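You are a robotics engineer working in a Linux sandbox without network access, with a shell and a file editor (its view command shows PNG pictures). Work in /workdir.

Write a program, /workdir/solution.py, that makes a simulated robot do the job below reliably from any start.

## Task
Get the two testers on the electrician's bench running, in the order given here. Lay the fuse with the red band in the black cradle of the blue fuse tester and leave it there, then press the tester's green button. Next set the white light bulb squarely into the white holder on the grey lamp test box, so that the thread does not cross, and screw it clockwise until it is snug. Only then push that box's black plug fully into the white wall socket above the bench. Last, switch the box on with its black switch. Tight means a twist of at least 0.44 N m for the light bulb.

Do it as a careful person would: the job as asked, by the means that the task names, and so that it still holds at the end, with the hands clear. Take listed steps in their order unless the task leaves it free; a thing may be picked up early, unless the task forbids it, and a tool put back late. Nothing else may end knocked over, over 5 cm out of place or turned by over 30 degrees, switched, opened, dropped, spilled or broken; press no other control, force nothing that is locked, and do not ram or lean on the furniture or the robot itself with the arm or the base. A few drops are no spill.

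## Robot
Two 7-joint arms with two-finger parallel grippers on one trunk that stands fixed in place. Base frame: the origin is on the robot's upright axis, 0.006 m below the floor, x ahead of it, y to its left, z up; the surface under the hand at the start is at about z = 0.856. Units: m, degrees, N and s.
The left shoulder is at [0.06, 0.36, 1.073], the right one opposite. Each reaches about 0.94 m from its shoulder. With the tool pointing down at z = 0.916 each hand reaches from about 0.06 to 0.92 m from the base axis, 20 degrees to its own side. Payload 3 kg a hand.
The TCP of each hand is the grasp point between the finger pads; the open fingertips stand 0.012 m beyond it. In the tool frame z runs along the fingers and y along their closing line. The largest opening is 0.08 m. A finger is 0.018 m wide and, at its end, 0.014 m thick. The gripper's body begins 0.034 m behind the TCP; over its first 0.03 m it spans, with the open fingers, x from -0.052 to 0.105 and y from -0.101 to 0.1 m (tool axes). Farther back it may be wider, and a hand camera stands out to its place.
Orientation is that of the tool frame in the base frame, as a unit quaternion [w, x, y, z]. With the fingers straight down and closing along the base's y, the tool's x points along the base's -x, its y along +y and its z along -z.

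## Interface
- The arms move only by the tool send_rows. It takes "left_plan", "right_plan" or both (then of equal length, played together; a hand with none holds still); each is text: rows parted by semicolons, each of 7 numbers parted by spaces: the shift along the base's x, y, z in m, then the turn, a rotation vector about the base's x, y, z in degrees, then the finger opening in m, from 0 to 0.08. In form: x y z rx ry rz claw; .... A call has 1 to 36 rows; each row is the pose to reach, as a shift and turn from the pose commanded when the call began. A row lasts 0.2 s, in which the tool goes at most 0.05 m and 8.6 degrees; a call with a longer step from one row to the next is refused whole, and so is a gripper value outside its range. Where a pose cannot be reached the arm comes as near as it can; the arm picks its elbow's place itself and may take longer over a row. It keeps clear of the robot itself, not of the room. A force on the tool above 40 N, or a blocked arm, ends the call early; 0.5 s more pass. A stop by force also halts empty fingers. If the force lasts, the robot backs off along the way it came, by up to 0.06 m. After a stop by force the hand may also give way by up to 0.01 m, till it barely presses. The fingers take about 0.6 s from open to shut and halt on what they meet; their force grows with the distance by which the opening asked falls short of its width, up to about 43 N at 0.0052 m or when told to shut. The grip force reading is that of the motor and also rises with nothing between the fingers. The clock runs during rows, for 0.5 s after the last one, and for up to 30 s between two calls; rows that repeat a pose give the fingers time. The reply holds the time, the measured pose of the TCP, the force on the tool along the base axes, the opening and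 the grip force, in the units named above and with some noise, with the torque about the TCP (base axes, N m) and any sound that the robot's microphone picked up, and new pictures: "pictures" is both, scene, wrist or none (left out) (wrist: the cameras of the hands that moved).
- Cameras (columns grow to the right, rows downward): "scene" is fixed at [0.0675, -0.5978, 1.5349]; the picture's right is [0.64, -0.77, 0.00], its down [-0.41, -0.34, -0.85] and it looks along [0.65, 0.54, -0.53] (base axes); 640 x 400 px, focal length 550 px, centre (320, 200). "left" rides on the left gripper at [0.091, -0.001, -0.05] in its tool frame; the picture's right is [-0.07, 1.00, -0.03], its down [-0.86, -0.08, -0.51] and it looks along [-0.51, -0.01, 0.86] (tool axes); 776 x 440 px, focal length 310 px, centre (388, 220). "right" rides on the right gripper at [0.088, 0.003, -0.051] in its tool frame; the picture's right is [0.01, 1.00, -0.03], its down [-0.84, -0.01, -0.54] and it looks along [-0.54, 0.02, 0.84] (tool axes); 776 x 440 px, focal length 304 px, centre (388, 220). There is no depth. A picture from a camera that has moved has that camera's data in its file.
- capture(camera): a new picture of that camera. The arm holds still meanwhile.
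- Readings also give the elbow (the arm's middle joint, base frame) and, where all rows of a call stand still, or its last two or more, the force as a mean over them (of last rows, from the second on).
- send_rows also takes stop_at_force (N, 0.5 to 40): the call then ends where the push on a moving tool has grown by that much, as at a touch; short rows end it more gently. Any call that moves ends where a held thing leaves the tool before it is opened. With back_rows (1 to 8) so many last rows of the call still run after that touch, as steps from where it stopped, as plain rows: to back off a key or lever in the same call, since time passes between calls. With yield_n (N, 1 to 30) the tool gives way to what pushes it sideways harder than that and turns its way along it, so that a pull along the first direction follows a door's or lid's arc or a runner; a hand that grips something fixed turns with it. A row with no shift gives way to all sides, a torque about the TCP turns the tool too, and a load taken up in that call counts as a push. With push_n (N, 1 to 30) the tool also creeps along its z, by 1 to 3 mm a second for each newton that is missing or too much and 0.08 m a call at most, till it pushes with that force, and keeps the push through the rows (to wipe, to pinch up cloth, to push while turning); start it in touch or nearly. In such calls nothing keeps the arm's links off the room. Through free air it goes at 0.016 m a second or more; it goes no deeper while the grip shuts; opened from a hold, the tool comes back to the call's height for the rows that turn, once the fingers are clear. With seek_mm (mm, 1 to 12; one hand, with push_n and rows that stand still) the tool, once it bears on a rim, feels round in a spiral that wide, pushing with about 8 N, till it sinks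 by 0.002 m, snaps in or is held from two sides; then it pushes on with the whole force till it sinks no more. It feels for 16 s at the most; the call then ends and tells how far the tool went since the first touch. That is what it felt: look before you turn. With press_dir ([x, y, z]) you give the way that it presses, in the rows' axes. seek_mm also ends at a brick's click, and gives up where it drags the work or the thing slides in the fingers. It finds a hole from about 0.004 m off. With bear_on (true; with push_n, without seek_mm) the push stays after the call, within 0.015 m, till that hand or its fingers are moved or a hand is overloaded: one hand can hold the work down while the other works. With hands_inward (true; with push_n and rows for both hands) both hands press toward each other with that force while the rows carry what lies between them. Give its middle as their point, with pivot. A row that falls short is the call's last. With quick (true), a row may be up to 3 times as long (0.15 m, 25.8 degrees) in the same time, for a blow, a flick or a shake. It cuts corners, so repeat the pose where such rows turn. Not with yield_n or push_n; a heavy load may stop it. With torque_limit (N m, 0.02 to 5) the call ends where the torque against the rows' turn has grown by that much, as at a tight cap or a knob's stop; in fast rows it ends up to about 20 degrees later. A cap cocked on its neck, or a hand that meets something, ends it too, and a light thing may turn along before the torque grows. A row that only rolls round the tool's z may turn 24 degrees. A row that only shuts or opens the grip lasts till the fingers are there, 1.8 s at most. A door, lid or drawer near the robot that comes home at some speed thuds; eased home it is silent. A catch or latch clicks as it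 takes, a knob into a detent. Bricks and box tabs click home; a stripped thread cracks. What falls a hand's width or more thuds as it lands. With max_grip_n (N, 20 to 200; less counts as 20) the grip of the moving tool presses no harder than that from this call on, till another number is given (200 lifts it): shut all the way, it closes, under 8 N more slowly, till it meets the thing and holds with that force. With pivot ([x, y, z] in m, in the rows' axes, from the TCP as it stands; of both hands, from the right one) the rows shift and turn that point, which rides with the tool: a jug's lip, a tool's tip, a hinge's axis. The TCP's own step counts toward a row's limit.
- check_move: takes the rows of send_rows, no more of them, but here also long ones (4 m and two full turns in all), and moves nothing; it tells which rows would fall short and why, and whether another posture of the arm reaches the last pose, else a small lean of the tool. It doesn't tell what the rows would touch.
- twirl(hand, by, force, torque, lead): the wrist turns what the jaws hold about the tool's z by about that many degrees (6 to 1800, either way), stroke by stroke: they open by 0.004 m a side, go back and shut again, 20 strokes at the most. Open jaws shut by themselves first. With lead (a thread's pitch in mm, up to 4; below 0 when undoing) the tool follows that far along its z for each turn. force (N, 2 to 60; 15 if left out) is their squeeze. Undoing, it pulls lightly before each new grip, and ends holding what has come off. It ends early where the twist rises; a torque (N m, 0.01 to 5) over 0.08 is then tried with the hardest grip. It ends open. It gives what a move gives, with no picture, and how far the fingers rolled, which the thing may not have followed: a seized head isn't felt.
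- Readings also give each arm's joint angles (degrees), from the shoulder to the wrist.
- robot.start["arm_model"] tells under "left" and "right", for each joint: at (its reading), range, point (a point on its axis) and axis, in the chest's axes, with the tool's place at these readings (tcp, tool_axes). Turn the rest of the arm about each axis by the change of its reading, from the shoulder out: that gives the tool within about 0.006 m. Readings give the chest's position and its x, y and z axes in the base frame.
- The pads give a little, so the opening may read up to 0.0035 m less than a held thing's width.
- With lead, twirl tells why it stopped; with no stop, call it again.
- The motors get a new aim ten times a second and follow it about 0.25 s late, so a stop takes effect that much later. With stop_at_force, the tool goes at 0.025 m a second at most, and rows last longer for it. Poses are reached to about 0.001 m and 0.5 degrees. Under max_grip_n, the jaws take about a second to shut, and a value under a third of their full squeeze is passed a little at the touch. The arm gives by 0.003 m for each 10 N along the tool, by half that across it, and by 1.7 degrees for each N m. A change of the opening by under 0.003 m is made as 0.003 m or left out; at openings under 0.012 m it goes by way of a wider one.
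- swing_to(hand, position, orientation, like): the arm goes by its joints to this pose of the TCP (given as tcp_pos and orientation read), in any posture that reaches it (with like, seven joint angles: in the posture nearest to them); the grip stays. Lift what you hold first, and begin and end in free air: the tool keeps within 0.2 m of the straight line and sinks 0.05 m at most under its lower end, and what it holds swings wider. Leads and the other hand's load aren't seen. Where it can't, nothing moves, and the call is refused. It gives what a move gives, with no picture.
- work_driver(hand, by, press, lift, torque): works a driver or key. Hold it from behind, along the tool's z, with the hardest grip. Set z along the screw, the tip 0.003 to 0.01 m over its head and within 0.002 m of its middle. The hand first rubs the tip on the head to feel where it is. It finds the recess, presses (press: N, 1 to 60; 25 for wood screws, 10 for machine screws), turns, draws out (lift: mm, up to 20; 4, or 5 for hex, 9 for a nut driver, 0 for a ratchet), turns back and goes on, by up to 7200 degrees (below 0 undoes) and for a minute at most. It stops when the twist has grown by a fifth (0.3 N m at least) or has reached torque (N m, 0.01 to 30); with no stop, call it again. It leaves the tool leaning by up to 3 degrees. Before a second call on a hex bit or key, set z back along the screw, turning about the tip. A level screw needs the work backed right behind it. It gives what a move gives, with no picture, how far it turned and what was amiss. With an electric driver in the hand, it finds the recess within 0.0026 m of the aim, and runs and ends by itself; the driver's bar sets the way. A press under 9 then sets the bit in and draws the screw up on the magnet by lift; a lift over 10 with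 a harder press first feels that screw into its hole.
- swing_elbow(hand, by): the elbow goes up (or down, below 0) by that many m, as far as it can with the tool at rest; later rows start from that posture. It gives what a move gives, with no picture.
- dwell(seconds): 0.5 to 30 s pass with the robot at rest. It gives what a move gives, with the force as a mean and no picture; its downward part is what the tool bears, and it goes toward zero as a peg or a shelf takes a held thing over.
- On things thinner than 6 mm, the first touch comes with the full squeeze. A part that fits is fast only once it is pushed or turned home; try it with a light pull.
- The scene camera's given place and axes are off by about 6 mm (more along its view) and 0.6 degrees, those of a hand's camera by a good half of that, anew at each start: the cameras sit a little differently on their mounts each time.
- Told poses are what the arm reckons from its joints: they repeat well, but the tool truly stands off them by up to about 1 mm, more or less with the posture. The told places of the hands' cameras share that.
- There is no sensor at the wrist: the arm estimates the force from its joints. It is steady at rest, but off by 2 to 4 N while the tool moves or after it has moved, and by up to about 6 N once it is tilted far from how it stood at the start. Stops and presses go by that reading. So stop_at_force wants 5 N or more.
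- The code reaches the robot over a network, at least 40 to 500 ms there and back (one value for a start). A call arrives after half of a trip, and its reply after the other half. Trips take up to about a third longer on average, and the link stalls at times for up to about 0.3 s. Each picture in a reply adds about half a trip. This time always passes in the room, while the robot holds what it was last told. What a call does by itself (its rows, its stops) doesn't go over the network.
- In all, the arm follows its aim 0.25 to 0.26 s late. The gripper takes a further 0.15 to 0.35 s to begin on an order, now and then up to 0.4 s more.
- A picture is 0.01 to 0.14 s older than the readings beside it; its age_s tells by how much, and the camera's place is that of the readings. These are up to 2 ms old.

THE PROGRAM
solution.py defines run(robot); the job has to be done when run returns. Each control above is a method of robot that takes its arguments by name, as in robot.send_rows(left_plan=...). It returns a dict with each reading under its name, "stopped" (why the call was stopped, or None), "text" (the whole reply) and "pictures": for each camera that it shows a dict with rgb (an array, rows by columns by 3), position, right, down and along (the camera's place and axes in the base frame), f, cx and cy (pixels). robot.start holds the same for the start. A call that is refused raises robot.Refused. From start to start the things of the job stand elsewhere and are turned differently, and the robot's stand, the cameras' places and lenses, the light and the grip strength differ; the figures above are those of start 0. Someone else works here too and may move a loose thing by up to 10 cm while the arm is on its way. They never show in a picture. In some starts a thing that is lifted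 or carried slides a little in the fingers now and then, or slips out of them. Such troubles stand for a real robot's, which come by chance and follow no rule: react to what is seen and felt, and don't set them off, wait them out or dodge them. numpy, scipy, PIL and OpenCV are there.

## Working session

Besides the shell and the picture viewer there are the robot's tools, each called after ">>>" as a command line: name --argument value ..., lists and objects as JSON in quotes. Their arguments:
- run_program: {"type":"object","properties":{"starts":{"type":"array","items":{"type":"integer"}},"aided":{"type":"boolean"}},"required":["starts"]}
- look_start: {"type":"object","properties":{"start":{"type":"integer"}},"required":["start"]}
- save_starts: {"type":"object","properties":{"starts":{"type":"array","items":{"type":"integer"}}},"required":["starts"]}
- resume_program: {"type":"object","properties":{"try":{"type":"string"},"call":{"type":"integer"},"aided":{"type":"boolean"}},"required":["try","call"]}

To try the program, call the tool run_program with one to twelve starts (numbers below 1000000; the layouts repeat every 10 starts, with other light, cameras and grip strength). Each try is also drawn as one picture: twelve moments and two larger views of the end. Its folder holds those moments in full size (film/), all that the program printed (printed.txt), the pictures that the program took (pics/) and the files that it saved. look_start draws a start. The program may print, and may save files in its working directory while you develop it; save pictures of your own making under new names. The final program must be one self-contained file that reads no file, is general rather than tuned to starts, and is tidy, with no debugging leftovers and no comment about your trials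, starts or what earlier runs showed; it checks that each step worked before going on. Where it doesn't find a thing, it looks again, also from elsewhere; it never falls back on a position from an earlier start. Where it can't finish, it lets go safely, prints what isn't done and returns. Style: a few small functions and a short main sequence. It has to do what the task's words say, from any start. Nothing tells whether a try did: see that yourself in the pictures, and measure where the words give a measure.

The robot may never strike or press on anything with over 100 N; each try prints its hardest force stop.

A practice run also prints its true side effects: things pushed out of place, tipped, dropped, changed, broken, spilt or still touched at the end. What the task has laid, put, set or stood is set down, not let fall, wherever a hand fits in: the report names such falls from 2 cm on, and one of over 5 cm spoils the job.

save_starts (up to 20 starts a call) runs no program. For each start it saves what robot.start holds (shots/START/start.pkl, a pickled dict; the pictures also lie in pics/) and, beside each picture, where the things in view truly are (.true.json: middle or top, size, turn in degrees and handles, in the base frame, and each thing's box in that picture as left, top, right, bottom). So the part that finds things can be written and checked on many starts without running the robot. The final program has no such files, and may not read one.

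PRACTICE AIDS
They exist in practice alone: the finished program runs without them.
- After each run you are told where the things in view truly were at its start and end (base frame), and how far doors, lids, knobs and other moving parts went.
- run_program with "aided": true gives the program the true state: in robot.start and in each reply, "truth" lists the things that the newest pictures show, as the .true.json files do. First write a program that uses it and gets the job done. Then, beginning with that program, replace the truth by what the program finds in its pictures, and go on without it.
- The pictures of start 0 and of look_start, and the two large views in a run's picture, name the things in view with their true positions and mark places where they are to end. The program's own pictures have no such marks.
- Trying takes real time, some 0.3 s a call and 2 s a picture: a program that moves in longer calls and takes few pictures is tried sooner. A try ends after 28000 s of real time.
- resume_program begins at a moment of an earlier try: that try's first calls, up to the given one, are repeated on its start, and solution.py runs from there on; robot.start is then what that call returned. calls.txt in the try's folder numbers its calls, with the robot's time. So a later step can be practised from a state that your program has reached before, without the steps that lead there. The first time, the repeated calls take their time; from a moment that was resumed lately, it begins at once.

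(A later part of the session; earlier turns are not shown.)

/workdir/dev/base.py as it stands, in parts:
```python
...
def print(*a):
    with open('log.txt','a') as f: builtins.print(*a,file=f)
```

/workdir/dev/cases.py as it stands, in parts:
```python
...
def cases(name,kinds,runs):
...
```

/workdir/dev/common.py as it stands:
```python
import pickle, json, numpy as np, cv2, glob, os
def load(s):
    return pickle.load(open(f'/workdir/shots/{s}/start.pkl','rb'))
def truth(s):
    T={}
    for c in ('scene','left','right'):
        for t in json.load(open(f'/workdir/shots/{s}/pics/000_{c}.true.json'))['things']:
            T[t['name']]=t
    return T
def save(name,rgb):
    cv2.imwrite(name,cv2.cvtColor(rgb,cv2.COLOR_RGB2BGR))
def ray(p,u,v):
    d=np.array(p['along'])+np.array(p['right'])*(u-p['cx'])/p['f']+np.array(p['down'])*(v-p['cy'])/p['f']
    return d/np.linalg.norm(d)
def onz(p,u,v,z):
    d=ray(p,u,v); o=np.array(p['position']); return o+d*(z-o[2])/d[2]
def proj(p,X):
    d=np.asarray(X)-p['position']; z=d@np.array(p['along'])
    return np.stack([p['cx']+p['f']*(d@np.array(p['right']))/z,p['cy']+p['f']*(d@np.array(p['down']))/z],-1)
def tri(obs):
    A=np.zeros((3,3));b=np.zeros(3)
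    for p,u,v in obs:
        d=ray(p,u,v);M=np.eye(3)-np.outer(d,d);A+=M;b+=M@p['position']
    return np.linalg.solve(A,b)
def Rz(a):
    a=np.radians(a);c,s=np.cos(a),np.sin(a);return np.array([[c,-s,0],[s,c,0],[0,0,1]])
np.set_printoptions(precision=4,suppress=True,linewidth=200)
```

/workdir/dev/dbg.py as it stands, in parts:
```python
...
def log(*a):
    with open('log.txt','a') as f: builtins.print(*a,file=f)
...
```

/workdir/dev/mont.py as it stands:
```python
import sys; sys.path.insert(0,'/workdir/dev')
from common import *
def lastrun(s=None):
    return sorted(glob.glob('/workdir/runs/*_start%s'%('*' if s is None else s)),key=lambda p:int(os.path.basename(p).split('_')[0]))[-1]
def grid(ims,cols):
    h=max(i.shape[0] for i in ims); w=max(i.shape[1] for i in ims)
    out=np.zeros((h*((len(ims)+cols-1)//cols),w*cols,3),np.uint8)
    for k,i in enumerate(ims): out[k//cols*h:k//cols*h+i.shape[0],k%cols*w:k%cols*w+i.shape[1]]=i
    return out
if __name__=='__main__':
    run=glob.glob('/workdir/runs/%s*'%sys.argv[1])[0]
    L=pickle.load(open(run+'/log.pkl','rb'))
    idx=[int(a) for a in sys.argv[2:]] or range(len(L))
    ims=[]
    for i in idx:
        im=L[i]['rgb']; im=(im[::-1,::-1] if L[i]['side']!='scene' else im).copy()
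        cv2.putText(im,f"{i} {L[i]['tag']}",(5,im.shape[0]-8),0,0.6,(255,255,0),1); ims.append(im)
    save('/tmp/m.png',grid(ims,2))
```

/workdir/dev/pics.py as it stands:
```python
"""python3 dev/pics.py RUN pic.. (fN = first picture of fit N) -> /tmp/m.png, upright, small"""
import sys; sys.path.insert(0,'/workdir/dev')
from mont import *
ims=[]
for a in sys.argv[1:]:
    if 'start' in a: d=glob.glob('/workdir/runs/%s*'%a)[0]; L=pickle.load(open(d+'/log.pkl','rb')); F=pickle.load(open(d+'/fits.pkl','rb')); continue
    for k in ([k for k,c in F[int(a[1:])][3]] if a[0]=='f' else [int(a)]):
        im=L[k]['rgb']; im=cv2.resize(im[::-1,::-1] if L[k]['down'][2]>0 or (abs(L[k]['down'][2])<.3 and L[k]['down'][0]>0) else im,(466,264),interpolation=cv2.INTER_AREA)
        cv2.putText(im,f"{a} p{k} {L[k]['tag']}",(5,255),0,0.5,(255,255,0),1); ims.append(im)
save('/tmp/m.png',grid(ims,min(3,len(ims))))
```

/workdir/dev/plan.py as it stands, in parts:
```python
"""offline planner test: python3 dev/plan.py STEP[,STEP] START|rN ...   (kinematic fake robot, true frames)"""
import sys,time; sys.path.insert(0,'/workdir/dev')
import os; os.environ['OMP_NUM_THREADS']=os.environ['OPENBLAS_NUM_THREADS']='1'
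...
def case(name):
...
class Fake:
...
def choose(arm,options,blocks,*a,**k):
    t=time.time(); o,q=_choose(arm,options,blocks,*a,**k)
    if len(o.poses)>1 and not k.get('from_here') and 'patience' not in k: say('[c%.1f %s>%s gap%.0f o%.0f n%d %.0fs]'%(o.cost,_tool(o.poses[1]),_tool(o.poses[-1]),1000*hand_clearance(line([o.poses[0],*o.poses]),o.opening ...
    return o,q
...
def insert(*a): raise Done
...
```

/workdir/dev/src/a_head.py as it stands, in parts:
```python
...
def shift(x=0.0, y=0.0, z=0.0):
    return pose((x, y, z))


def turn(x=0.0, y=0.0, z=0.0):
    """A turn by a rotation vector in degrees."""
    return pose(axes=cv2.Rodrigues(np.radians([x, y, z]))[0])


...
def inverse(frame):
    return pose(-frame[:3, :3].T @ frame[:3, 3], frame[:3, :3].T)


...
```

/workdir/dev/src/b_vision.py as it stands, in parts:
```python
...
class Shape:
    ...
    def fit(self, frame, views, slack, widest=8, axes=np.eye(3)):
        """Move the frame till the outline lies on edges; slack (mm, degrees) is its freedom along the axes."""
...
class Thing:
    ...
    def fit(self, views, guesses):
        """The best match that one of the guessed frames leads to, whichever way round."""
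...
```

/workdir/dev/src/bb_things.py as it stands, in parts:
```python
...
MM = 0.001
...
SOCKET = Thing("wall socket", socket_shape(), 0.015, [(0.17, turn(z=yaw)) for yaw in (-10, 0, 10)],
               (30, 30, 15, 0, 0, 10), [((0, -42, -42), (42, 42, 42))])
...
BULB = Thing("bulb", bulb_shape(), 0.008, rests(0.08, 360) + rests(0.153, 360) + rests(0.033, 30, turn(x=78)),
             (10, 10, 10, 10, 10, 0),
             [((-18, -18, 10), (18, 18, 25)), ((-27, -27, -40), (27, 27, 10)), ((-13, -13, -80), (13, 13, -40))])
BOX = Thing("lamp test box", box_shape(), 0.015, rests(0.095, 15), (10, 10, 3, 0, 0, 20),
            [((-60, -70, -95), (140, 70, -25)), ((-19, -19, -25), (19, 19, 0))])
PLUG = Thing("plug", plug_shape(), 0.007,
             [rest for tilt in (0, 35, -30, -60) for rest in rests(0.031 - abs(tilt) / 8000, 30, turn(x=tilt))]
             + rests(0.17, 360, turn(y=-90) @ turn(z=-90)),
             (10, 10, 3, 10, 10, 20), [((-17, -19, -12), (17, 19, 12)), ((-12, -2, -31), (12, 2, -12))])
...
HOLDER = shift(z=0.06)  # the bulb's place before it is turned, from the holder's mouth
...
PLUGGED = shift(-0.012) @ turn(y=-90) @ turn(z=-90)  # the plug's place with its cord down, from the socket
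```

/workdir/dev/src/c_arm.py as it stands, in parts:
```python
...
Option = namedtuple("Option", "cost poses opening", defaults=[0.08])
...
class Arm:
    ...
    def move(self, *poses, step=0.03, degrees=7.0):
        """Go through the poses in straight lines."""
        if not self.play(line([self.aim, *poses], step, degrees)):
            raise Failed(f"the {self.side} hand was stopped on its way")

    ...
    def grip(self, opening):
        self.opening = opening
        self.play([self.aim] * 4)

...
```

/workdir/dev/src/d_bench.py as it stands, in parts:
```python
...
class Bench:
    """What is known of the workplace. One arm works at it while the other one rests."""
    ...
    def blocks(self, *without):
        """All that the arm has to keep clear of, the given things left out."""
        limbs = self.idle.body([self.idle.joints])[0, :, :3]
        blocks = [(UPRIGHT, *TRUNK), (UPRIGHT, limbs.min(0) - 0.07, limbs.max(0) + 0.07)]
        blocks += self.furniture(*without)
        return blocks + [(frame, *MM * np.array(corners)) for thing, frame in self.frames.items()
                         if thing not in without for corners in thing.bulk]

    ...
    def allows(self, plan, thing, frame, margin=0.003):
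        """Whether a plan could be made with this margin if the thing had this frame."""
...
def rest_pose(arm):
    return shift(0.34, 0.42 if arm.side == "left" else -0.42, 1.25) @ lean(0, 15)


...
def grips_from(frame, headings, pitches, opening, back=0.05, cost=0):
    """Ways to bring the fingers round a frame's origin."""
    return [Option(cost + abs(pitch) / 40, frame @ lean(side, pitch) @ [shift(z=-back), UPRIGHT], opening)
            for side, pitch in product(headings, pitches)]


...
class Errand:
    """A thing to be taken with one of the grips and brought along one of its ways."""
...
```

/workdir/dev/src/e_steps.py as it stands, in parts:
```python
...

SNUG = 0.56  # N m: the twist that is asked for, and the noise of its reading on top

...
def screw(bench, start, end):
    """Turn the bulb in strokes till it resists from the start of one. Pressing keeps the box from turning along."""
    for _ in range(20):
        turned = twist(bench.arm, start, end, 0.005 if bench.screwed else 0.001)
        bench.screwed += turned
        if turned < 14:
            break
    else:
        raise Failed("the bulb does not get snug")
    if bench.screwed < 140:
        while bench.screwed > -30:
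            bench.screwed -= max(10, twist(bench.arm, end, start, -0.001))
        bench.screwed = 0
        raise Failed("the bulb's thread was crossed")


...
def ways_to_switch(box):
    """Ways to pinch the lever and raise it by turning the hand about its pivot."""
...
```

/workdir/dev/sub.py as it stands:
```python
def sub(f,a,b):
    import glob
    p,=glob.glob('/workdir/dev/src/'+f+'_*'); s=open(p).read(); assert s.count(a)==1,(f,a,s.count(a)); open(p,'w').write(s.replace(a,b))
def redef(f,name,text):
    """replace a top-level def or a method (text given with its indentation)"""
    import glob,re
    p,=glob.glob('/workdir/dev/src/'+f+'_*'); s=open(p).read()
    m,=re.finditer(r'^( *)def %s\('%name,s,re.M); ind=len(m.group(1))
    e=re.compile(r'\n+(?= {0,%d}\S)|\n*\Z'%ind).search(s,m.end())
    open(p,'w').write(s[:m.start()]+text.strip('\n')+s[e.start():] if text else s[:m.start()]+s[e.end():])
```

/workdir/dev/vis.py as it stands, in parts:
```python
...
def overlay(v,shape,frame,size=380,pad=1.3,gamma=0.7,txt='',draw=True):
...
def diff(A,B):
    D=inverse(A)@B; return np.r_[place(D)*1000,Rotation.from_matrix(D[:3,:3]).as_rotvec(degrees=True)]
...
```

>>> run_program --starts '[8,3,2]' --aided true

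```text
start 8: the program ran to its end; ended at 528 s after 230 calls; force stops 0; side effects: none; picture: runs/026_start8/film.png
truly, at the start (base frame, m): red fuse middle [0.394, 0.106, 0.864], turned -7.0 degrees; fuse cradle top [0.51, 0.194, 0.897], turned -90.0 degrees; fuse test button middle [0.595, 0.148, 0.901], slid to -0.0 (shut 0.0, open 0.004); lamp test box middle [0.782, -0.413, 0.903], turned 8.0 degrees; lamp test box plug middle [0.891, -0.282, 0.877], turned 113.0 degrees; lamp test box socket middle [0.922, -0.467, 1.025], turned -92.0 degrees; pins drawer middle [0.846, -0.064, 1.377], slid to 0.0253 (shut 0.0, open 0.128); couplers drawer middle [0.85, 0.036, 1.247], slid to 0.0251 (shut 0.0, open 0.128)
truly, at the end (base frame, m): red fuse middle [0.394, 0.106, 0.864], turned -7.0 degrees; fuse cradle top [0.51, 0.194, 0.897], turned -90.0 degrees; fuse test button middle [0.595, 0.148, 0.901], slid to -0.0 (shut 0.0, open 0.004); lamp test box middle [0.78, -0.422, 0.903], turned 0.0 degrees; lamp test box plug middle [0.877, -0.296, 0.872], turned 128.0 degrees; lamp test box socket middle [0.922, -0.467, 1.025], turned -92.0 degrees; lamp test switch middle [0.83, -0.504, 0.885], turned to -0.0 degrees (shut 0.0, open 50.0); double socket plate middle [0.429, -0.349, 0.869], turned -93.0 degrees; double socket plate middle [0.43, -0.348, 0.86], turned -96.0 degrees; double socket plate middle [0.531, -0.353, 0.869], turned -90.0 degrees; cable connector middle [0.454, -0.585, 0.865], turned -2.0 degrees; voltage pen middle [0.537, 0.414, 0.864], turned -82.0 degrees; double socket plate middle [0.529, -0.351, 0.86], turned -94.0 degrees; cable connector middle [0.43, -0.628, 0.865], turned 97.0 degrees; cable connector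 middle [0.495, -0.589, 0.865], turned -61.0 degrees
truly, parts that move: fuse test button slides from 0 (shut) to 4 (open) mm: -0 at the start, -0 to -0 on the way, -0 at the end; pins drawer slides from 0 (shut) to 128 (open) mm: 25.3 at the start, 25.3 to 25.3 on the way, 25.3 at the end; couplers drawer slides from 0 (shut) to 128 (open) mm: 25.1 at the start, 25.1 to 25.1 on the way, 25.1 at the end; lamp test switch turns from 0 (shut) to 50 (open) degrees: -0 at the start, -0 to -0 on the way, -0 at the end; lock rings drawer slides from 0 (shut) to 128 (open) mm: 25.3 at the start, 25.3 to 25.3 on the way, 25.3 at the end; markers drawer slides from 0 (shut) to 128 (open) mm: 25.4 at the start, 25.4 to 25.4 on the way, 25.4 at the end; crimps drawer slides from 0 (shut) to 128 (open) mm: 0 at the start, 0 to 0 on the way, 0 at the end; saddles drawer slides from 0 (shut) to 128 (open) mm: -0 at the start, -0 to -0 on the way, -0 at the end
Not done, as the right hand finds no clear way: plug in, switch on

start 3: the program ran to its end; ended at 542 s after 273 calls; force stops 0; side effects: none; picture: runs/026_start3/film.png
truly, at the start (base frame, m): red fuse middle [0.545, -0.101, 0.864], turned -105.0 degrees; fuse cradle top [0.383, 0.004, 0.896], turned -95.0 degrees; fuse test button middle [0.464, -0.049, 0.9], slid to -0.0 (shut 0.0, open 0.004); lamp test box middle [0.656, -0.464, 0.902], turned -4.0 degrees; lamp test box plug middle [0.735, -0.589, 0.876], turned 113.0 degrees; lamp test box socket middle [0.774, -0.659, 1.025], turned -93.0 degrees; lamp test switch middle [0.7, -0.55, 0.884], turned to -0.0 degrees (shut 0.0, open 50.0); clips drawer middle [0.695, -0.454, 1.442], slid to 0.0253 (shut 0.0, open 0.128);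 glands drawer middle [0.701, -0.354, 1.442], slid to 0.0254 (shut 0.0, open 0.128); earths drawer middle [0.721, -0.455, 1.377], slid to 0.0 (shut 0.0, open 0.128); saddles drawer middle [0.721, -0.455, 1.312], slid to -0.0 (shut 0.0, open 0.128); studs drawer middle [0.726, -0.355, 1.377], slid to 0.0 (shut 0.0, open 0.128); crimps drawer middle [0.726, -0.355, 1.312], slid to 0.0 (shut 0.0, open 0.128); crimps packet middle [0.729, -0.355, 1.31], turned -93.0 degrees; markers drawer middle [0.721, -0.455, 1.247], slid to -0.0 (shut 0.0, open 0.128); pins drawer middle [0.707, -0.254, 1.377], slid to 0.0252 (shut 0.0, open 0.128)
truly, at the end (base frame, m): red fuse middle [0.545, -0.101, 0.864], turned -105.0 degrees; fuse cradle top [0.383, 0.004, 0.896], turned -95.0 degrees; fuse test button middle [0.464, -0.049, 0.9], slid to -0.0 (shut 0.0, open 0.004); lamp test box middle [0.639, -0.465, 0.902], turned -18.0 degrees; lamp test box plug middle [0.76, -0.658, 1.025], turned -93.0 degrees; lamp test box socket middle [0.774, -0.659, 1.025], turned -93.0 degrees; lamp test switch middle [0.662, -0.558, 0.896], turned to 50.0 degrees (shut 0.0, open 50.0); light bulb middle [0.601, -0.453, 0.981], turned 117.0 degrees; markers drawer middle [0.721, -0.455, 1.247], slid to -0.0 (shut 0.0, open 0.128); saddles drawer middle [0.721, -0.455, 1.312], slid to -0.0 (shut 0.0, open 0.128); single back box middle [0.38, -0.367, 0.872], turned -88.0 degrees; lock rings drawer middle [0.726, -0.355, 1.247], slid to 0.0 (shut 0.0, open 0.128); single back box middle [0.288, -0.36, 0.872], turned -91.0 degrees; markers packet middle [0.734, -0.45, 1.245], turned -80.0 degrees; crimps drawer middle [0.726, -0.355, 1.312], slid to 0.0 (shut 0.0, open 0.128); crimps packet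 middle [0.729, -0.355, 1.31], turned -93.0 degrees
truly, parts that move: fuse test button slides from 0 (shut) to 4 (open) mm: -0 at the start, -0 to -0 on the way, -0 at the end; lamp test switch turns from 0 (shut) to 50 (open) degrees: -0 at the start, -0 to 50 on the way, 50 at the end; clips drawer slides from 0 (shut) to 128 (open) mm: 25.3 at the start, 25.3 to 25.3 on the way, 25.3 at the end; glands drawer slides from 0 (shut) to 128 (open) mm: 25.4 at the start, 25.4 to 25.4 on the way, 25.4 at the end; earths drawer slides from 0 (shut) to 128 (open) mm: 0 at the start, 0 to 0 on the way, 0 at the end; saddles drawer slides from 0 (shut) to 128 (open) mm: -0 at the start, -0 to -0 on the way, -0 at the end; studs drawer slides from 0 (shut) to 128 (open) mm: 0 at the start, 0 to 0 on the way, 0 at the end; crimps drawer slides from 0 (shut) to 128 (open) mm: 0 at the start, 0 to 0 on the way, 0 at the end

start 2: the program ran to its end; ended at 619 s after 341 calls; force stops 3, the hardest at 44 N; side effects: none; picture: runs/026_start2/film.png
truly, at the start (base frame, m): red fuse middle [0.366, 0.012, 0.857], turned -167.0 degrees; fuse cradle top [0.525, 0.158, 0.89], turned -90.0 degrees; fuse test button middle [0.61, 0.112, 0.894], slid to -0.0 (shut 0.0, open 0.004); lamp test box middle [0.674, -0.438, 0.896], turned -178.0 degrees; lamp test box plug middle [0.743, -0.711, 0.87], turned -141.0 degrees; lamp test box socket middle [0.872, -0.539, 1.018], turned -96.0 degrees; lamp test switch middle [0.621, -0.357, 0.878], turned to -0.0 degrees (shut 0.0, open 50.0); bushes packet middle [0.806, -0.131, 1.238], turned -100.0 degrees; couplers drawer middle [0.833, -0.033, 1.241], slid to 0.0253 (shut 0.0, open 0.128); bushes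 drawer middle [0.823, -0.132, 1.241], slid to 0.025 (shut 0.0, open 0.128); pins drawer middle [0.823, -0.132, 1.371], slid to 0.0254 (shut 0.0, open 0.128); caps drawer middle [0.858, -0.035, 1.306], slid to -0.0 (shut 0.0, open 0.128); blanks drawer middle [0.858, -0.035, 1.371], slid to 0.0 (shut 0.0, open 0.128); spares drawer middle [0.848, -0.135, 1.306], slid to -0.0 (shut 0.0, open 0.128); tails drawer middle [0.869, 0.064, 1.306], slid to 0.0 (shut 0.0, open 0.128); buttons drawer middle [0.869, 0.064, 1.241], slid to 0.0 (shut 0.0, open 0.128)
truly, at the end (base frame, m): red fuse middle [0.366, 0.012, 0.857], turned -167.0 degrees; fuse cradle top [0.525, 0.158, 0.89], turned -90.0 degrees; fuse test button middle [0.61, 0.112, 0.894], slid to -0.0 (shut 0.0, open 0.004); lamp test box middle [0.699, -0.438, 0.896], turned -165.0 degrees; lamp test box plug middle [0.859, -0.538, 1.019], turned -96.0 degrees; lamp test box socket middle [0.872, -0.539, 1.018], turned -96.0 degrees; lamp test switch middle [0.63, -0.371, 0.889], turned to 50.0 degrees (shut 0.0, open 50.0); double socket plate middle [0.39, -0.389, 0.862], turned -95.0 degrees; double socket plate middle [0.391, -0.388, 0.853], turned -98.0 degrees; double socket plate middle [0.493, -0.395, 0.862], turned -91.0 degrees; double socket plate middle [0.491, -0.394, 0.853], turned -95.0 degrees; single back box middle [0.393, -0.224, 0.866], turned -89.0 degrees
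truly, parts that move: fuse test button slides from 0 (shut) to 4 (open) mm: -0 at the start, -0 to -0 on the way, -0 at the end; lamp test switch turns from 0 (shut) to 50 (open) degrees: -0 at the start, -0 to 50 on the way, 50 at the end; couplers drawer slides from 0 (shut) to 128 (open) mm: 25.3 at the start, 25.3 to 25.3 on the way, 25.3 at the end; bushes drawer slides from 0 (shut) to 128 (open) mm: 25 at the start, 25 to 25 on the way, 25 at the end; pins drawer slides from 0 (shut) to 128 (open) mm: 25.4 at the start, 25.4 to 25.4 on the way, 25.4 at the end; caps drawer slides from 0 (shut) to 128 (open) mm: -0 at the start, -0 to -0 on the way, -0 at the end; blanks drawer slides from 0 (shut) to 128 (open) mm: 0 at the start, 0 to 0 on the way, 0 at the end; spares drawer slides from 0 (shut) to 128 (open) mm: -0 at the start, -0 to -0 on the way, -0 at the end
```

```bash
cd /workdir && A='## make_room' W=135 dev/lg 026 | grep -v "confirm\|glows" | uniq
```

```text
=== 026_start2
## make_room_at_the_box call 32 cpu 21
#5 [40] fit box sup 0.83 ev 217 err [-1.2 0.4 0.] yaw -178 tilt 0.0 (true -178 0)
#6 [57] fit plug sup 0.76 ev 175 err [-0.2 0.1 0.1] yaw -142 tilt 1.5 (true -141 1)
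## fit_the_bulb call 57 cpu 26
#7 [65] fit box sup 0.81 ev 211 err [-1.2 0.4 -0.1] yaw -178 tilt 0.0 (true -178 0)
#8 [72] fit bulb sup 0.70 ev 139 err [0. -0.2 -0.1] yaw 176 tilt 0.2 (true -5 0)
# chose of 2304 cost 2.2 0/40/-0.6 -> -50/40/-0.6 gap 16 open 0.080
#10 [81] held bulb sup 0.57 ev 28 err [-0. 0. 0.2] yaw 0 tilt 0.3 (true -5 0)
# slide [-0.3 0.3 0.2] [-0. -0.2 -0.] w 0.0575
# chose of 36 cost 1.2 0/40/-0.6 -> -50/40/-0.6 gap 30 open 0.068
#11 [91] held bulb sup 0.46 ev 19 err [0. 0.2 -0.5] yaw 0 tilt 0.8 (true -1 2)
# slide [7.1 0.2 9.4] [-0. -0.4 -0.] w 0.0565
!93 r t 178.3 [0.7123, -0.4373, 1.0149] F [0.0, -0.7, -0.2] M [0.01, -0.01, 0.16] w 0.0565 {'force': 6} 
# twisted 50
!122 r t 248.3 [0.7113, -0.4368, 1.0158] F [-0.1, 0.9, -0.1] M [-0.02, 0.14, -0.1] w 0.0558 {'torque_limit': 0.56} 
# twisted 8
## plug_in call 125 cpu 35
#13 [139] fit plug sup 0.76 ev 180 err [-0.5 0.1 -0.1] yaw -141 tilt 0.2 (true -141 1)
# chose of 2160 cost 3.4 78/20/-0.3 -> 9/77/0.6 gap 8 open 0.068
#15 [150] held plug sup 0.62 ev 26 err [-0.9 -0.7 -0.1] yaw -141 tilt 0.5 (true -141 1)
# slide [0.2 0.3 -0.1] [0. 0.1 0.] w 0.0537
#! FAILED the right hand finds no clear way
#16 [151] held plug sup 0.62 ev 26 err [-0.9 -0.8 -0.] yaw -141 tilt 0.5 (true -141 1)
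# slide [0. 0.1 -0.1] [0. 0.1 0.] w 0.0537
# chose of 6 cost 0.1 78/20/-0.3 -> 78/20/-0.3 gap 38 open 0.064
## set_down call 153 cpu 40
!154 r t 303.5 [0.7431, -0.711, 0.8834] F [0.1, -0.6, 2.2] M [0.01, 0.07, 0.28] w 0.0537 {'force': 6} 
## plug_in call 156 cpu 40
#17 [174] fit plug sup 0.77 ev 184 err [-1.2 0.3 -0.2] yaw -141 tilt 0.8 (true -141 1)
# chose of 2160 cost 3.4 79/19/-0.3 -> 9/77/0.6 gap 8 open 0.068
#19 [184] held plug sup 0.58 ev 22 err [-0.5 -0.5 -0.3] yaw -141 tilt 0.8 (true -141 1)
# slide [0.4 0.2 -0.] [0. 0. 0.] w 0.0537
# chose of 24 cost 0.9 79/19/-0.3 -> 9/77/0.6 gap 7 open 0.064
#20 [196] held plug sup 0.61 ev 28 err [-1.4 -0.2 -0.6] yaw -94 tilt 88.1 (true -93 86)
# slide [6.6 0.7 10.4] [0. -2.9 -0.] w 0.052
!198 r t 378.7 [0.8157, -0.5304, 1.0167] F [-2.2, 0.2, -1.9] M [0.08, -0.13, 0.5] w 0.052 {'force': 36} 
#22 [200] held plug sup 0.57 ev 24 err [-0.8 -0.5 -0.4] yaw -96 tilt 90.0 (true -95 89)
# slide [0.5 -0.1 0.] [0. 0.1 -0.] w 0.052
!202 r t 384.6 [0.8159, -0.5296, 1.0162] F [-3.8, 0.5, -2.0] M [0.21, -0.17, 0.35] w 0.052 {'force': 36} 
#24 [204] held plug sup 0.57 ev 23 err [-0.4 -0.7 -0.7] yaw -97 tilt 90.0 (true -96 89)
# slide [-0.1 0.2 -0.1] [0. 0.1 0.] w 0.052
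!206 r t 390.2 [0.816, -0.5293, 1.0164] F [-4.4, 0.6, -1.9] M [0.1, -0.11, 0.38] w 0.052 {'force': 36} 
#26 [208] held plug sup 0.56 ev 23 err [-0.5 0. -0.6] yaw -97 tilt 90.1 (true -97 90)
# slide [0.3 0. -0.1] [0. 0.1 0.] w 0.052
!210 r t 395.7 [0.8164, -0.5277, 1.0157] F [-3.9, -0.5, -1.8] M [0.07, -0.06, 0.37] w 0.052 {'force': 36} 
#28 [212] held plug sup 0.51 ev 18 err [-0.8 -0.4 -0.8] yaw -97 tilt 89.9 (true -98 91)
# slide [0.2 0.2 -0.1] [0. -0. 0.] w 0.052
!214 r t 401.3 [0.817, -0.5271, 1.0154] F [-3.4, 0.7, -2.1] M [-0.05, -0.02, 0.32] w 0.052 {'force': 36} 
#30 [216] held plug sup 0.50 ev 17 err [0.1 0.1 -1.3] yaw -97 tilt 90.0 (true -100 92)
# slide [0. 0.1 -0.1] [0. 0.1 0.] w 0.052
!218 r t 407.0 [0.8173, -0.527, 1.0146] F [-3.5, -0.9, -0.4] M [0.02, -0.01, 0.48] w 0.052 {'force': 36} 
#32 [220] held plug sup 0.49 ev 16 err [-0.2 1. -1.1] yaw -97 tilt 90.1 (true -101 92)
# slide [-0.1 -0.1 -0.3] [0. 0.1 0.] w 0.052
!222 r t 412.6 [0.8149, -0.5321, 1.014] F [-5.0, 0.7, -2.1] M [0.17, 0.08, 0.44] w 0.052 {'force': 36} 
#! FAILED the plug does not go into the wall socket
#34 [235] held plug sup 0.39 ev 7 err [-1.1 0.1 -0.6] yaw -141 tilt 1.6 (true -134 2)
# slide [-0.1 -0.2 -0.8] [0. -0. 0.] w 0.052
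# chose of 6 cost 0.1 78/19/-0.3 -> 79/17/-0.3 gap 36 open 0.062
## set_down call 237 cpu 46
!238 r t 436.1 [0.7449, -0.7068, 0.8947] F [-0.4, 0.3, 1.0] M [-0.04, -0.1, 0.26] w 0.052 {'force': 6} 
## plug_in call 240 cpu 46
#35 [258] fit plug sup 0.72 ev 171 err [-0.7 0. -0.1] yaw -123 tilt 17.0 (true -123 17)
# chose of 2112 cost 3.6 65/22/-0.3 -> 17/71/0.6 gap 32 open 0.068
#37 [266] held plug sup 0.69 ev 31 err [-0.9 -0.7 -0.6] yaw -124 tilt 17.1 (true -123 17)
# slide [-0. 0.1 1.2] [0. -0.1 0.] w 0.0537
# chose of 24 cost 0.4 64/22/-0.3 -> 17/71/0.6 gap 33 open 0.064
#38 [275] held plug sup 0.71 ev 33 err [-0.6 -0.7 -0.9] yaw -97 tilt 89.8 (true -96 90)
# slide [0.2 0.1 -0.3] [0. -0. 0.] w 0.0537
!277 r t 504.3 [0.8442, -0.5371, 1.0186] F [-2.1, 0.9, 0.0] M [-0.06, -0.02, 0.45] w 0.0537 {'force': 36} snap 
#40 [297] fit plug sup 0.66 ev 146 err [-1. -0.2 -0.8] yaw -96 tilt 89.1 (true -96 90)
## switch_on call 297 cpu 53
#41 [314] fit box sup 0.59 ev 134 err [-0.9 -0.3 -0.] yaw -166 tilt 0.0 (true -166 0)
# chose of 54 cost 0.0 -76/40/0.6 -> -76/4/0.1 gap 14 open 0.030
!326 r t 594.9 [0.6267, -0.359, 0.888] F [0.9, 0.5, -0.9] M [-0.12, 0.16, 0.02] w 0.0288 click 
cpu 55 pictures 57
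=== 026_start3
## make_room_at_the_box call 27 cpu 21
#5 [37] fit box sup 0.73 ev 207 err [-1.9 -0.4 1.] yaw -4 tilt 0.0 (true -4 0)
# chose of 528 cost 0.6 -4/20/-0.3 -> -11/20/-0.3 gap 18 open 0.060
#7 [46] held box sup 0.57 ev 42 err [2.5 0.4 1.8] yaw -4 tilt 3.9 (true -4 4)
# slide [-1.2 0.6 1.] [-0. 3.9 0.] w 0.04
# chose of 24 cost 0.1 -5/20/-0.3 -> -11/24/-0.4 gap 45 open 0.050
## set_down call 49 cpu 49
!50 r t 125.0 [0.6012, -0.4441, 0.9453] F [0.2, -0.5, -10.6] M [0.05, 0.11, -0.34] w 0.04 {'force': 6} 
#8 [67] fit box sup 0.74 ev 306 err [-0.8 0.6 0.8] yaw -11 tilt 0.0 (true -10 0)
#9 [79] fit plug sup 0.71 ev 147 err [-0. 0.9 -0.4] yaw 108 tilt 16.0 (true 109 16)
# chose of 5004 cost 3.5 15/16/0.0 -> 108/0/-0.0 gap 12 open 0.058
#11 [90] held plug sup 0.63 ev 16 err [-1. -0.1 -1.2] yaw 108 tilt 16.1 (true 107 16)
# slide [-0.4 0.2 -0.6] [0. 0. -0.] w 0.04
# chose of 36 cost 0.1 15/16/0.0 -> 108/0/-0.0 gap 26 open 0.050
## set_down call 94 cpu 74
!95 r t 220.4 [0.6276, -0.6829, 0.8879] F [0.8, -0.1, -0.1] M [0.34, 0.0, -0.21] w 0.04 {'force': 6} 
#12 [106] fit plug sup 0.69 ev 154 err [-1.1 -0.6 -0.3] yaw 101 tilt 44.8 (true 104 45)
#13 [117] fit plug sup 0.71 ev 171 err [-0.7 0.2 -0.1] yaw 103 tilt 45.4 (true 104 45)
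## fit_the_bulb call 117 cpu 82
#14 [126] fit box sup 0.73 ev 207 err [-1.7 0.9 0.9] yaw -10 tilt 0.0 (true -10 0)
#15 [133] fit bulb sup 0.68 ev 127 err [0.6 -0.8 1.1] yaw -5 tilt 0.5 (true -3 0)
# chose of 2160 cost 3.0 -60/40/-0.6 -> -65/40/-0.6 gap 23 open 0.080
#17 [139] held bulb sup 0.61 ev 33 err [0.5 -1.7 -0.2] yaw -0 tilt 0.1 (true -2 1)
# slide [0.7 0.2 0.6] [0. -0.2 -0.] w 0.0571
# chose of 36 cost 2.0 -30/40/-0.6 -> -65/40/-0.6 gap 22 open 0.067
#18 [146] held bulb sup 0.53 ev 23 err [0.6 -0.2 -0.8] yaw 30 tilt 0.1 (true 27 1)
# slide [-0.2 -0.3 -0.4] [0. 0. -0.] w 0.0571
!148 r t 312.9 [0.604, -0.445, 1.01] F [-1.2, -2.0, -0.5] M [0.19, -0.05, -0.07] w 0.0571 {'force': 6} 
# twisted 35
!187 r t 399.6 [0.6049, -0.444, 1.0098] F [-3.6, -0.6, 1.1] M [0.34, 0.07, -0.54] w 0.0577 {'torque_limit': 0.56} 
# twisted 19
!192 r t 406.7 [0.6053, -0.4446, 1.0099] F [-2.8, 0.2, -0.7] M [0.18, -0.19, -0.42] w 0.0574 {'torque_limit': 0.56} 
# twisted 1
## plug_in call 195 cpu 87
#20 [210] fit plug sup 0.71 ev 172 err [-1.3 0.6 -0.1] yaw 101 tilt 45.3 (true 102 45)
# chose of 264 cost 2.8 10/35/-0.6 -> -5/100/1.0 gap 4 open 0.054
#22 [219] held plug sup 0.57 ev 21 err [-1.1 0.8 -0.6] yaw 101 tilt 45.3 (true 101 45)
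# slide [0. 0.4 -0.6] [0. -0. 0.] w 0.0354
# chose of 24 cost 1.5 10/35/-0.6 -> -5/100/1.0 gap 11 open 0.045
!222 swing_to r t 462.2 [0.6086, -0.6149, 0.9643] F [2.1, -0.6, -3.5] M [0.3, 0.23, -0.24] w 0.0354 dq 0.2 click 
#23 [239] held plug sup 0.65 ev 29 err [-0.6 -0.9 0.1] yaw -96 tilt 90.2 (true -96 90)
# slide [0.1 0.4 -0.1] [0. 0. 0.] w 0.0354
!241 r t 488.1 [0.7399, -0.6567, 1.025] F [-4.1, 3.2, 1.0] M [0.26, -0.25, -0.77] w 0.0354 {'force': 36} snap 
#25 [260] fit plug sup 0.68 ev 153 err [-1.1 -0.4 -0.5] yaw -96 tilt 88.6 (true -93 90)
## switch_on call 260 cpu 99
cpu 98 pictures 47
=== 026_start8
## make_room_at_the_box call 29 cpu 21
#5 [39] fit box sup 0.83 ev 227 err [-0.8 1. -0.4] yaw 8 tilt 0.0 (true 8 0)
# chose of 1056 cost 0.1 8/0/-0.0 -> -6/0/-0.0 gap 45 open 0.060
#7 [47] held box sup 0.62 ev 58 err [2.8 0.5 1.9] yaw 8 tilt 3.3 (true 7 3)
# slide [-0.7 0.5 1.] [-0. 3. 0.] w 0.0399
# chose of 24 cost 0.1 8/0/0.0 -> -6/3/-0.1 gap 46 open 0.050
## set_down call 50 cpu 51
!51 r t 125.1 [0.7425, -0.421, 0.9456] F [-1.3, -0.3, -0.5] M [-0.05, 0.01, 0.16] w 0.0399 {'force': 6} 
#8 [64] fit box sup 0.89 ev 386 err [0. 1.4 0.] yaw -2 tilt 0.0 (true -2 0)
#9 [72] fit plug sup 0.71 ev 163 err [-0.4 0.6 -0.5] yaw 127 tilt 42.9 (true 126 43)
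# chose of 252 cost 6.2 -4/39/0.3 -> -69/31/0.5 gap 4 open 0.058
#11 [82] held plug sup 0.47 ev 18 err [-2.2 10.5 -0.3] yaw 155 tilt 63.6 (true 124 38)
# slide [-4.9 0.5 8.] [-0. -40. 0.] w 0.0395
#! FAILED the right hand finds no clear way
#12 [83] held plug sup 0.44 ev 15 err [-2.4 10.3 -0.3] yaw 156 tilt 63.7 (true 124 38)
# slide [0.1 0.2 -0.1] [-0. -0.1 0.] w 0.0395
#! FAILED the right hand finds no clear way
## set_down call 83 cpu 66
!84 r t 189.1 [0.8602, -0.2862, 0.8958] F [1.2, -1.3, 2.1] M [0.39, 0.59, 0.0] w 0.0395 {'force': 6} 
#13 [98] fit plug sup 0.75 ev 183 err [-0.8 0.9 -0.3] yaw 125 tilt 40.8 (true 124 41)
# chose of 324 cost 6.2 -7/37/0.3 -> -70/31/0.5 gap 9 open 0.058
#15 [107] held plug sup 0.45 ev 15 err [-1.9 10.8 -0.7] yaw 154 tilt 63.2 (true 122 35)
# slide [-4.5 0.4 7.6] [0. -41.1 0.] w 0.0393
#! FAILED the right hand finds no clear way
#16 [108] held plug sup 0.47 ev 19 err [-2. 10.6 -0.5] yaw 154 tilt 63.2 (true 122 35)
# slide [0.1 0.1 -0.1] [0. -0.1 -0.] w 0.0393
#! FAILED the right hand finds no clear way
## set_down call 108 cpu 78
!109 r t 237.7 [0.8608, -0.2857, 0.8952] F [0.4, 0.9, 0.1] M [0.0, 0.37, -0.23] w 0.0393 {'force': 6} 
## fit_the_bulb call 111 cpu 78
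#17 [120] fit box sup 0.76 ev 189 err [-0.7 1.1 -0.] yaw -2 tilt 0.0 (true -2 0)
#18 [130] fit bulb sup 0.62 ev 108 err [0.1 1.2 -0.] yaw 88 tilt 0.0 (true -2 0)
# chose of 2016 cost 1.9 30/40/-0.6 -> -40/40/-0.6 gap 11 open 0.080
#20 [136] held bulb sup 0.48 ev 21 err [1.6 1.4 0.] yaw -0 tilt 0.2 (true -1 0)
# slide [-0.9 0. 0.3] [0. -0.2 0.] w 0.0571
# chose of 36 cost 0.9 30/40/-0.6 -> -40/40/-0.6 gap 11 open 0.067
#21 [146] held bulb sup 0.45 ev 16 err [1. 0.9 -0.1] yaw 0 tilt 0.1 (true -1 0)
# slide [0.7 -0.1 0.9] [-0. 0.1 -0.] w 0.0571
!148 r t 302.8 [0.7409, -0.421, 1.0106] F [1.4, 0.5, 1.3] M [0.17, 0.44, 0.08] w 0.0571 {'force': 6} 
# twisted 70
!167 r t 357.6 [0.7403, -0.4215, 1.0105] F [-2.4, -0.3, -0.1] M [0.23, 0.27, -0.14] w 0.0571 {'torque_limit': 0.56} 
# twisted 46
!172 r t 365.2 [0.7413, -0.4211, 1.0109] F [0.6, 0.6, 0.7] M [0.11, 0.26, -0.31] w 0.0584 {'torque_limit': 0.56} 
# twisted 2
## plug_in call 175 cpu 86
#23 [187] fit plug sup 0.63 ev 133 err [0.1 0.6 -0.8] yaw 129 tilt 45.1 (true 128 45)
#! FAILED the right hand finds no clear way
## plug_in call 187 cpu 104
#24 [195] fit plug sup 0.69 ev 162 err [-0. 0.4 -0.6] yaw 129 tilt 44.9 (true 128 45)
#! FAILED the right hand finds no clear way
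## plug_in call 195 cpu 122
#25 [206] fit plug sup 0.66 ev 142 err [0.1 0.6 -0.8] yaw 129 tilt 45.2 (true 128 45)
#! FAILED the right hand finds no clear way
## plug_in call 206 cpu 141
#26 [218] fit plug sup 0.65 ev 138 err [0.3 0.6 -0.7] yaw 129 tilt 45.1 (true 128 45)
#! FAILED the right hand finds no clear way
## plug_in call 218 cpu 160
#27 [227] fit plug sup 0.64 ev 136 err [-0.2 0.9 -0.7] yaw 129 tilt 45.4 (true 128 45)
#! FAILED the right hand finds no clear way
cpu 177 pictures 52
```

```bash
cd /workdir && cat runs/025_start2/printed.txt 2>/dev/null | cut -c1-220 | head -8; grep -h "^back" runs/025_start2/log.txt | cut -c1-220; python3 - <<'EOF'
import pickle
for s in (2,3,8):
    L=pickle.load(open(f'/workdir/runs/026_start{s}/log.pkl','rb')); o=[]
    for p in L:
        b=p['truth'].get('light bulb'); x=p['truth'].get('lamp test box')
        v=(b['yaw'],round(b['centre'][2],4),x['yaw'],*[round(a,3) for a in x['centre'][:2]])
        if not o or o[-1][1]!=v: o.append((p['tag'].split()[0],v))
    print(s,o)
EOF
python3 dev/pics.py 026_start3 f9 f12
```

```text
back 0.33 fwd 0.39 shut 0.38 1 press 0.42 6 0.39 0.04 0.15 0.11 Fz 9 dwell 0.07 open 0.05 | bulb -63.0 0.976 box -178.0 
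back 0.11 fwd 0.05 shut 0.12 0 press 0.10 6 0.18 0.29 0.17 0.06 Fz 9 dwell 0.04 open 0.06 | bulb -118.0 0.976 box -178.0 
back 0.21 fwd 0.14 shut 0.11 -1 press 0.11 5 0.18 0.14 0.23 0.24 Fz 8 dwell 0.21 open 0.16 | bulb -174.0 0.975 box -178.0 
back 0.26 fwd 0.21 shut 0.12 -2 press 0.11 5 0.27 0.24 0.28 0.24 0.15 0.29 0.15 0.05 0.14 0.23 0.21 Fz 10 dwell 0.23 open 0.18 | bulb 131.0 0.975 box -178.0 
back 0.17 fwd 0.12 shut 0.17 -1 press 0.17 6 0.13 0.33 0.23 0.22 0.44 0.60 0.76 1.01 1.02 1.13 1.16 Fz 7 dwell 0.91 open 0.03 | bulb 83.0 0.974 box 179.0 
back 0.18 fwd 0.23 shut 0.14 -1 press 0.15 6 0.99 0.72 0.75 0.69 0.71 0.62 0.73 0.65 0.58 0.31 0.38 Fz 3 dwell 0.57 open -0.01 | bulb 35.0 0.974 box 132.0 Traceback (most recent call last):
  File "<stdin>", line 6, in <module>
TypeError: 'NoneType' object is not subscriptable
```

View /tmp/m.png

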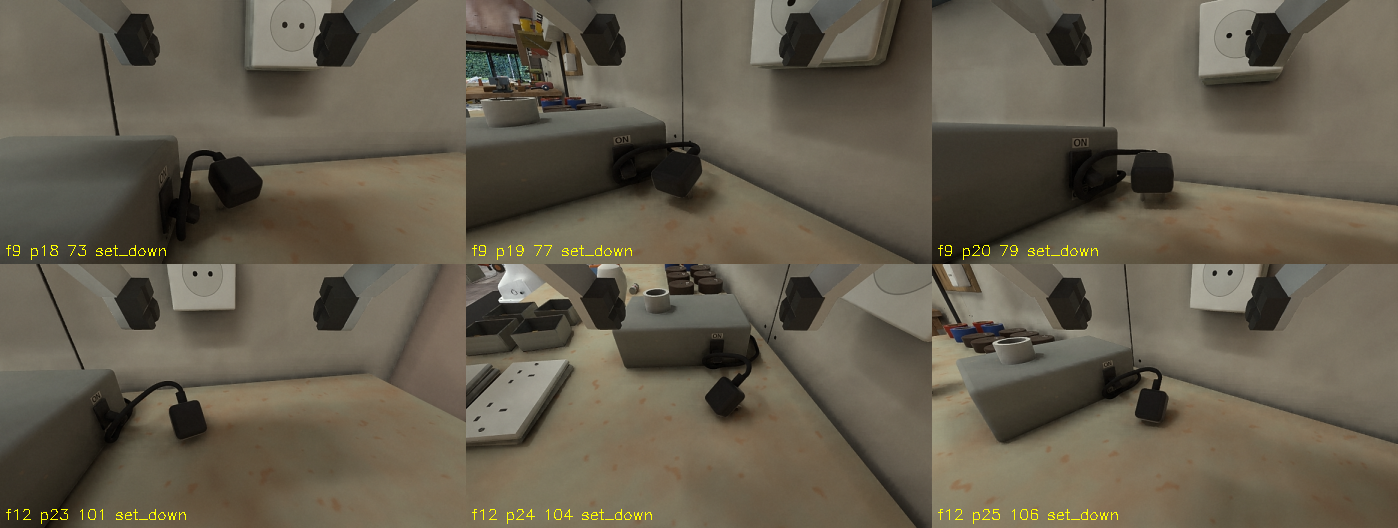

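```bash
cd /workdir && cat > dev/tr.py <<'EOF'
"""python3 dev/tr.py RUNPREFIX : changes of the true bulb / box / switch state over the calls"""
import pickle,sys,glob
for d in sorted(glob.glob('/workdir/runs/%s*'%sys.argv[1])):
    L=pickle.load(open(d+'/log.pkl','rb')); print(d.split('/')[-1])
    for n,f in (('light bulb',lambda b:'%.0f z%.4f'%(b['yaw'],b['centre'][2])),('lamp test box',lambda x:'%.0f (%.3f %.3f)'%(x['yaw'],*x['centre'][:2]))):
        o=[]
        for p in L:
            if n in p['truth'] and (not o or o[-1][1]!=f(p['truth'][n])): o.append((p['tag'].split()[0],f(p['truth'][n])))
        print('  ',n[-4:],*('[%s] %s'%e for e in o))
EOF
python3 dev/tr.py 026; python3 - <<'EOF'
import pickle,cv2,numpy as np
L=pickle.load(open('/workdir/runs/026_start3/log.pkl','rb')); ims=[]
for k,(x,y) in ((18,(205,190)),(19,(190,165)),(20,(190,170)),(24,(265,100))):
    im=L[k]['rgb'][::-1,::-1]; x,y=int(x*776/466),int(y*776/466); c=im[y-85:y+85,x-100:x+100]
    ims.append(cv2.resize((255*(c/255)**.5).astype(np.uint8),(380,323),interpolation=cv2.INTER_CUBIC))
cv2.imwrite('/tmp/m.png',np.hstack(ims)[...,::-1])
EOF
```

```text
026_start2
   bulb [10] -5 z0.9020 [81] -5 z0.9130 [91] -1 z0.9970 [128] 106 z0.9740 [196] 112 z0.9740 [200] 114 z0.9740 [288] 118 z0.9740 [333] 119 z0.9740
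    box [0] -178 (0.674 -0.438) [128] -178 (0.672 -0.438) [196] -172 (0.685 -0.439) [200] -171 (0.689 -0.440) [212] -170 (0.690 -0.440) [235] -170 (0.690 -0.439) [288] -166 (0.698 -0.439) [333] -165 (0.699 -0.438)
026_start3
   bulb [8] -3 z0.9080 [139] -2 z0.9200 [146] 27 z1.0130 [202] 124 z0.9810 [239] 117 z0.9810
    box [0] -4 (0.656 -0.464) [46] -4 (0.654 -0.464) [56] -10 (0.643 -0.452) [202] -10 (0.647 -0.452) [239] -18 (0.639 -0.465)
026_start8
   bulb [18] -2 z0.9090 [136] -1 z0.9210 [146] -1 z1.0110 [181] 100 z0.9810
    box [0] 8 (0.782 -0.413) [47] 7 (0.779 -0.413) [56] -2 (0.782 -0.423) [181] 0 (0.780 -0.422)
```

View /tmp/m.png

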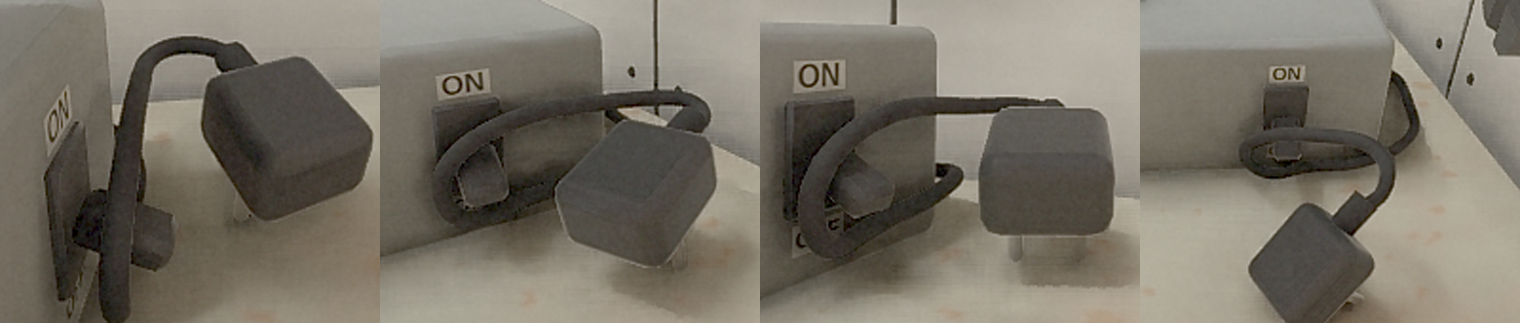

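```bash
cd /workdir
cat > /tmp/e.py <<'EOF'
import sys; sys.path.insert(0,'/workdir/dev')
from sub import *
sub('e','SNUG = 0.56','SNUG = 0.68'); sub('e','0.005 if bench.screwed','0.006 if bench.screwed'); sub('e','if turned < 14:','if turned < 7:')
EOF
python3 /tmp/e.py; cat > /tmp/t3.py <<'EOF'
import sys; sys.argv,args=sys.argv[:1],sys.argv[1:]
sys.path.insert(0,'/workdir/dev')
from plan import *
def best(b,grips,poses,lift):
    g=-1
    for m in (.004,.008,.013,.02,.03):
        if not b.allows(Errand(PLUG,grips,lambda _,p:[Option(0,poses(p))],lift=lift).plan,BOX,b.frames[BOX],m): break
        g=int(m*1000)
    return g
G,F=case('8'); robot=Fake(); b=Bench(robot); b.ground=G
b.frames={globals()[k]:G@v for k,v in F.items()}; b.frames[SOCKET]=G@shift(z=.17)
for a in(b.arm,b.idle): a.move(rest_pose(a))
for mv in np.reshape([float(a) for a in args],(-1,3)):
  B=G@shift(mv[0]*MM,mv[1]*MM)@F['BOX']@shift(.04)@turn(z=mv[2])@shift(-.04); b.frames[BOX]=B; b.frames[BULB]=B@HOLDER; home=b.frames[SOCKET]@PLUGGED
  sw=max([0]+[m for m in(4,8,13) if b.allows(lambda c:c.arm.choose(ways_to_switch(B),c.blocks(PLUG),margin=m*MM,patience=0),BOX,B)])
  for tilt in (0,43):
    P=G@shift(mv[0]*MM/2,mv[1]*MM/2)@F['PLUG']
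    if tilt: P=shift(-.014,-.012,-.005)@P@turn(z=13)@turn(x=-tilt)
    out=[]
    for h,p in product((90,270,40,140,220,320),range(-50,51,10)):
        gr=[g for z in(.004,.011) for g in grips_from(shift(z=z),[h],[p],.054 if h%90==0 else .068)]
        b.frames[PLUG]=P; a=best(b,gr,lambda p:[p],.012)
        for nm,H in (('d',home),('u',home@turn(z=180))) if a>0 else ():
            b.frames[PLUG]=H; c=best(b,gr,lambda p:[p@shift(z=.035)],0)
            if c>0: out.append('%d/%d%s:%d,%d'%(h,p,nm,a,c))
    print(mv,'sw',sw,'tilt',tilt,*out,flush=True)
EOF
(timeout 550 python3 /tmp/t3.py -43 0 -5  -30 -30 -8 -30 30 -8 > /tmp/o1 & timeout 550 python3 /tmp/t3.py -70 0 -5 -70 -40 -5 -70 50 -5 > /tmp/o2; wait; cat /tmp/o1 /tmp/o2)
```

```text
[-43.   0.  -5.] sw 8 tilt 0
[-43.   0.  -5.] sw 8 tilt 43
[-30. -30.  -8.] sw 8 tilt 0
[-30. -30.  -8.] sw 8 tilt 43
[-30.  30.  -8.] sw 8 tilt 0
[-30.  30.  -8.] sw 8 tilt 43
[-70.   0.  -5.] sw 13 tilt 0
[-70.   0.  -5.] sw 13 tilt 43
[-70. -40.  -5.] sw 13 tilt 0 90/-50d:8,8 270/30d:8,8
[-70. -40.  -5.] sw 13 tilt 43
[-70.  50.  -5.] sw 13 tilt 0
[-70.  50.  -5.] sw 13 tilt 43 320/-40u:4,4
```

```bash
cd /workdir && cat > /tmp/t5.py <<'EOF'
import sys,time; sys.path.insert(0,'/workdir/dev')
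from cases import *
C={c.id:c for c in cases('plug',['held','confirm'],['026_start8'])}; ims=[]
for a,b in((10,11),(14,15)):
    c=C['026_8#%d'%b]; v=c.views[0]; F=shift(z=.012)@C['026_8#%d'%a].frame; grip=inverse(F)@v.tool
    for slack in((1,.5,1,0,.5,0),(3,1,3,4,4,4)):
        m=PLUG.shape.fit(F,[v],slack,axes=grip[:3,:3]); print(m.support,diff(F,m.frame).round(1))
        if a==10: ims.append(overlay(v,PLUG.shape,m.frame,300,txt='%.2f'%m.support))
    if a==10: ims.append(overlay(v,PLUG.shape,c.frame,300))
cv2.imwrite('/tmp/m.png',np.hstack(ims)[...,::-1])
EOF
python3 /tmp/t5.py
```

```text
0.18633279561467517 [-0.8  1.3 -0.2  0.   0.   0. ]
0.19942786829582046 [-1.8  0.9  4.6 -1.5  1.6  2.5]
0.18867326455877714 [-0.9  1.5 -1.   0.   0.   0. ]
0.26229606352362234 [-0.9  2.2 -0.3 -2.2  2.5 -1.2]
```

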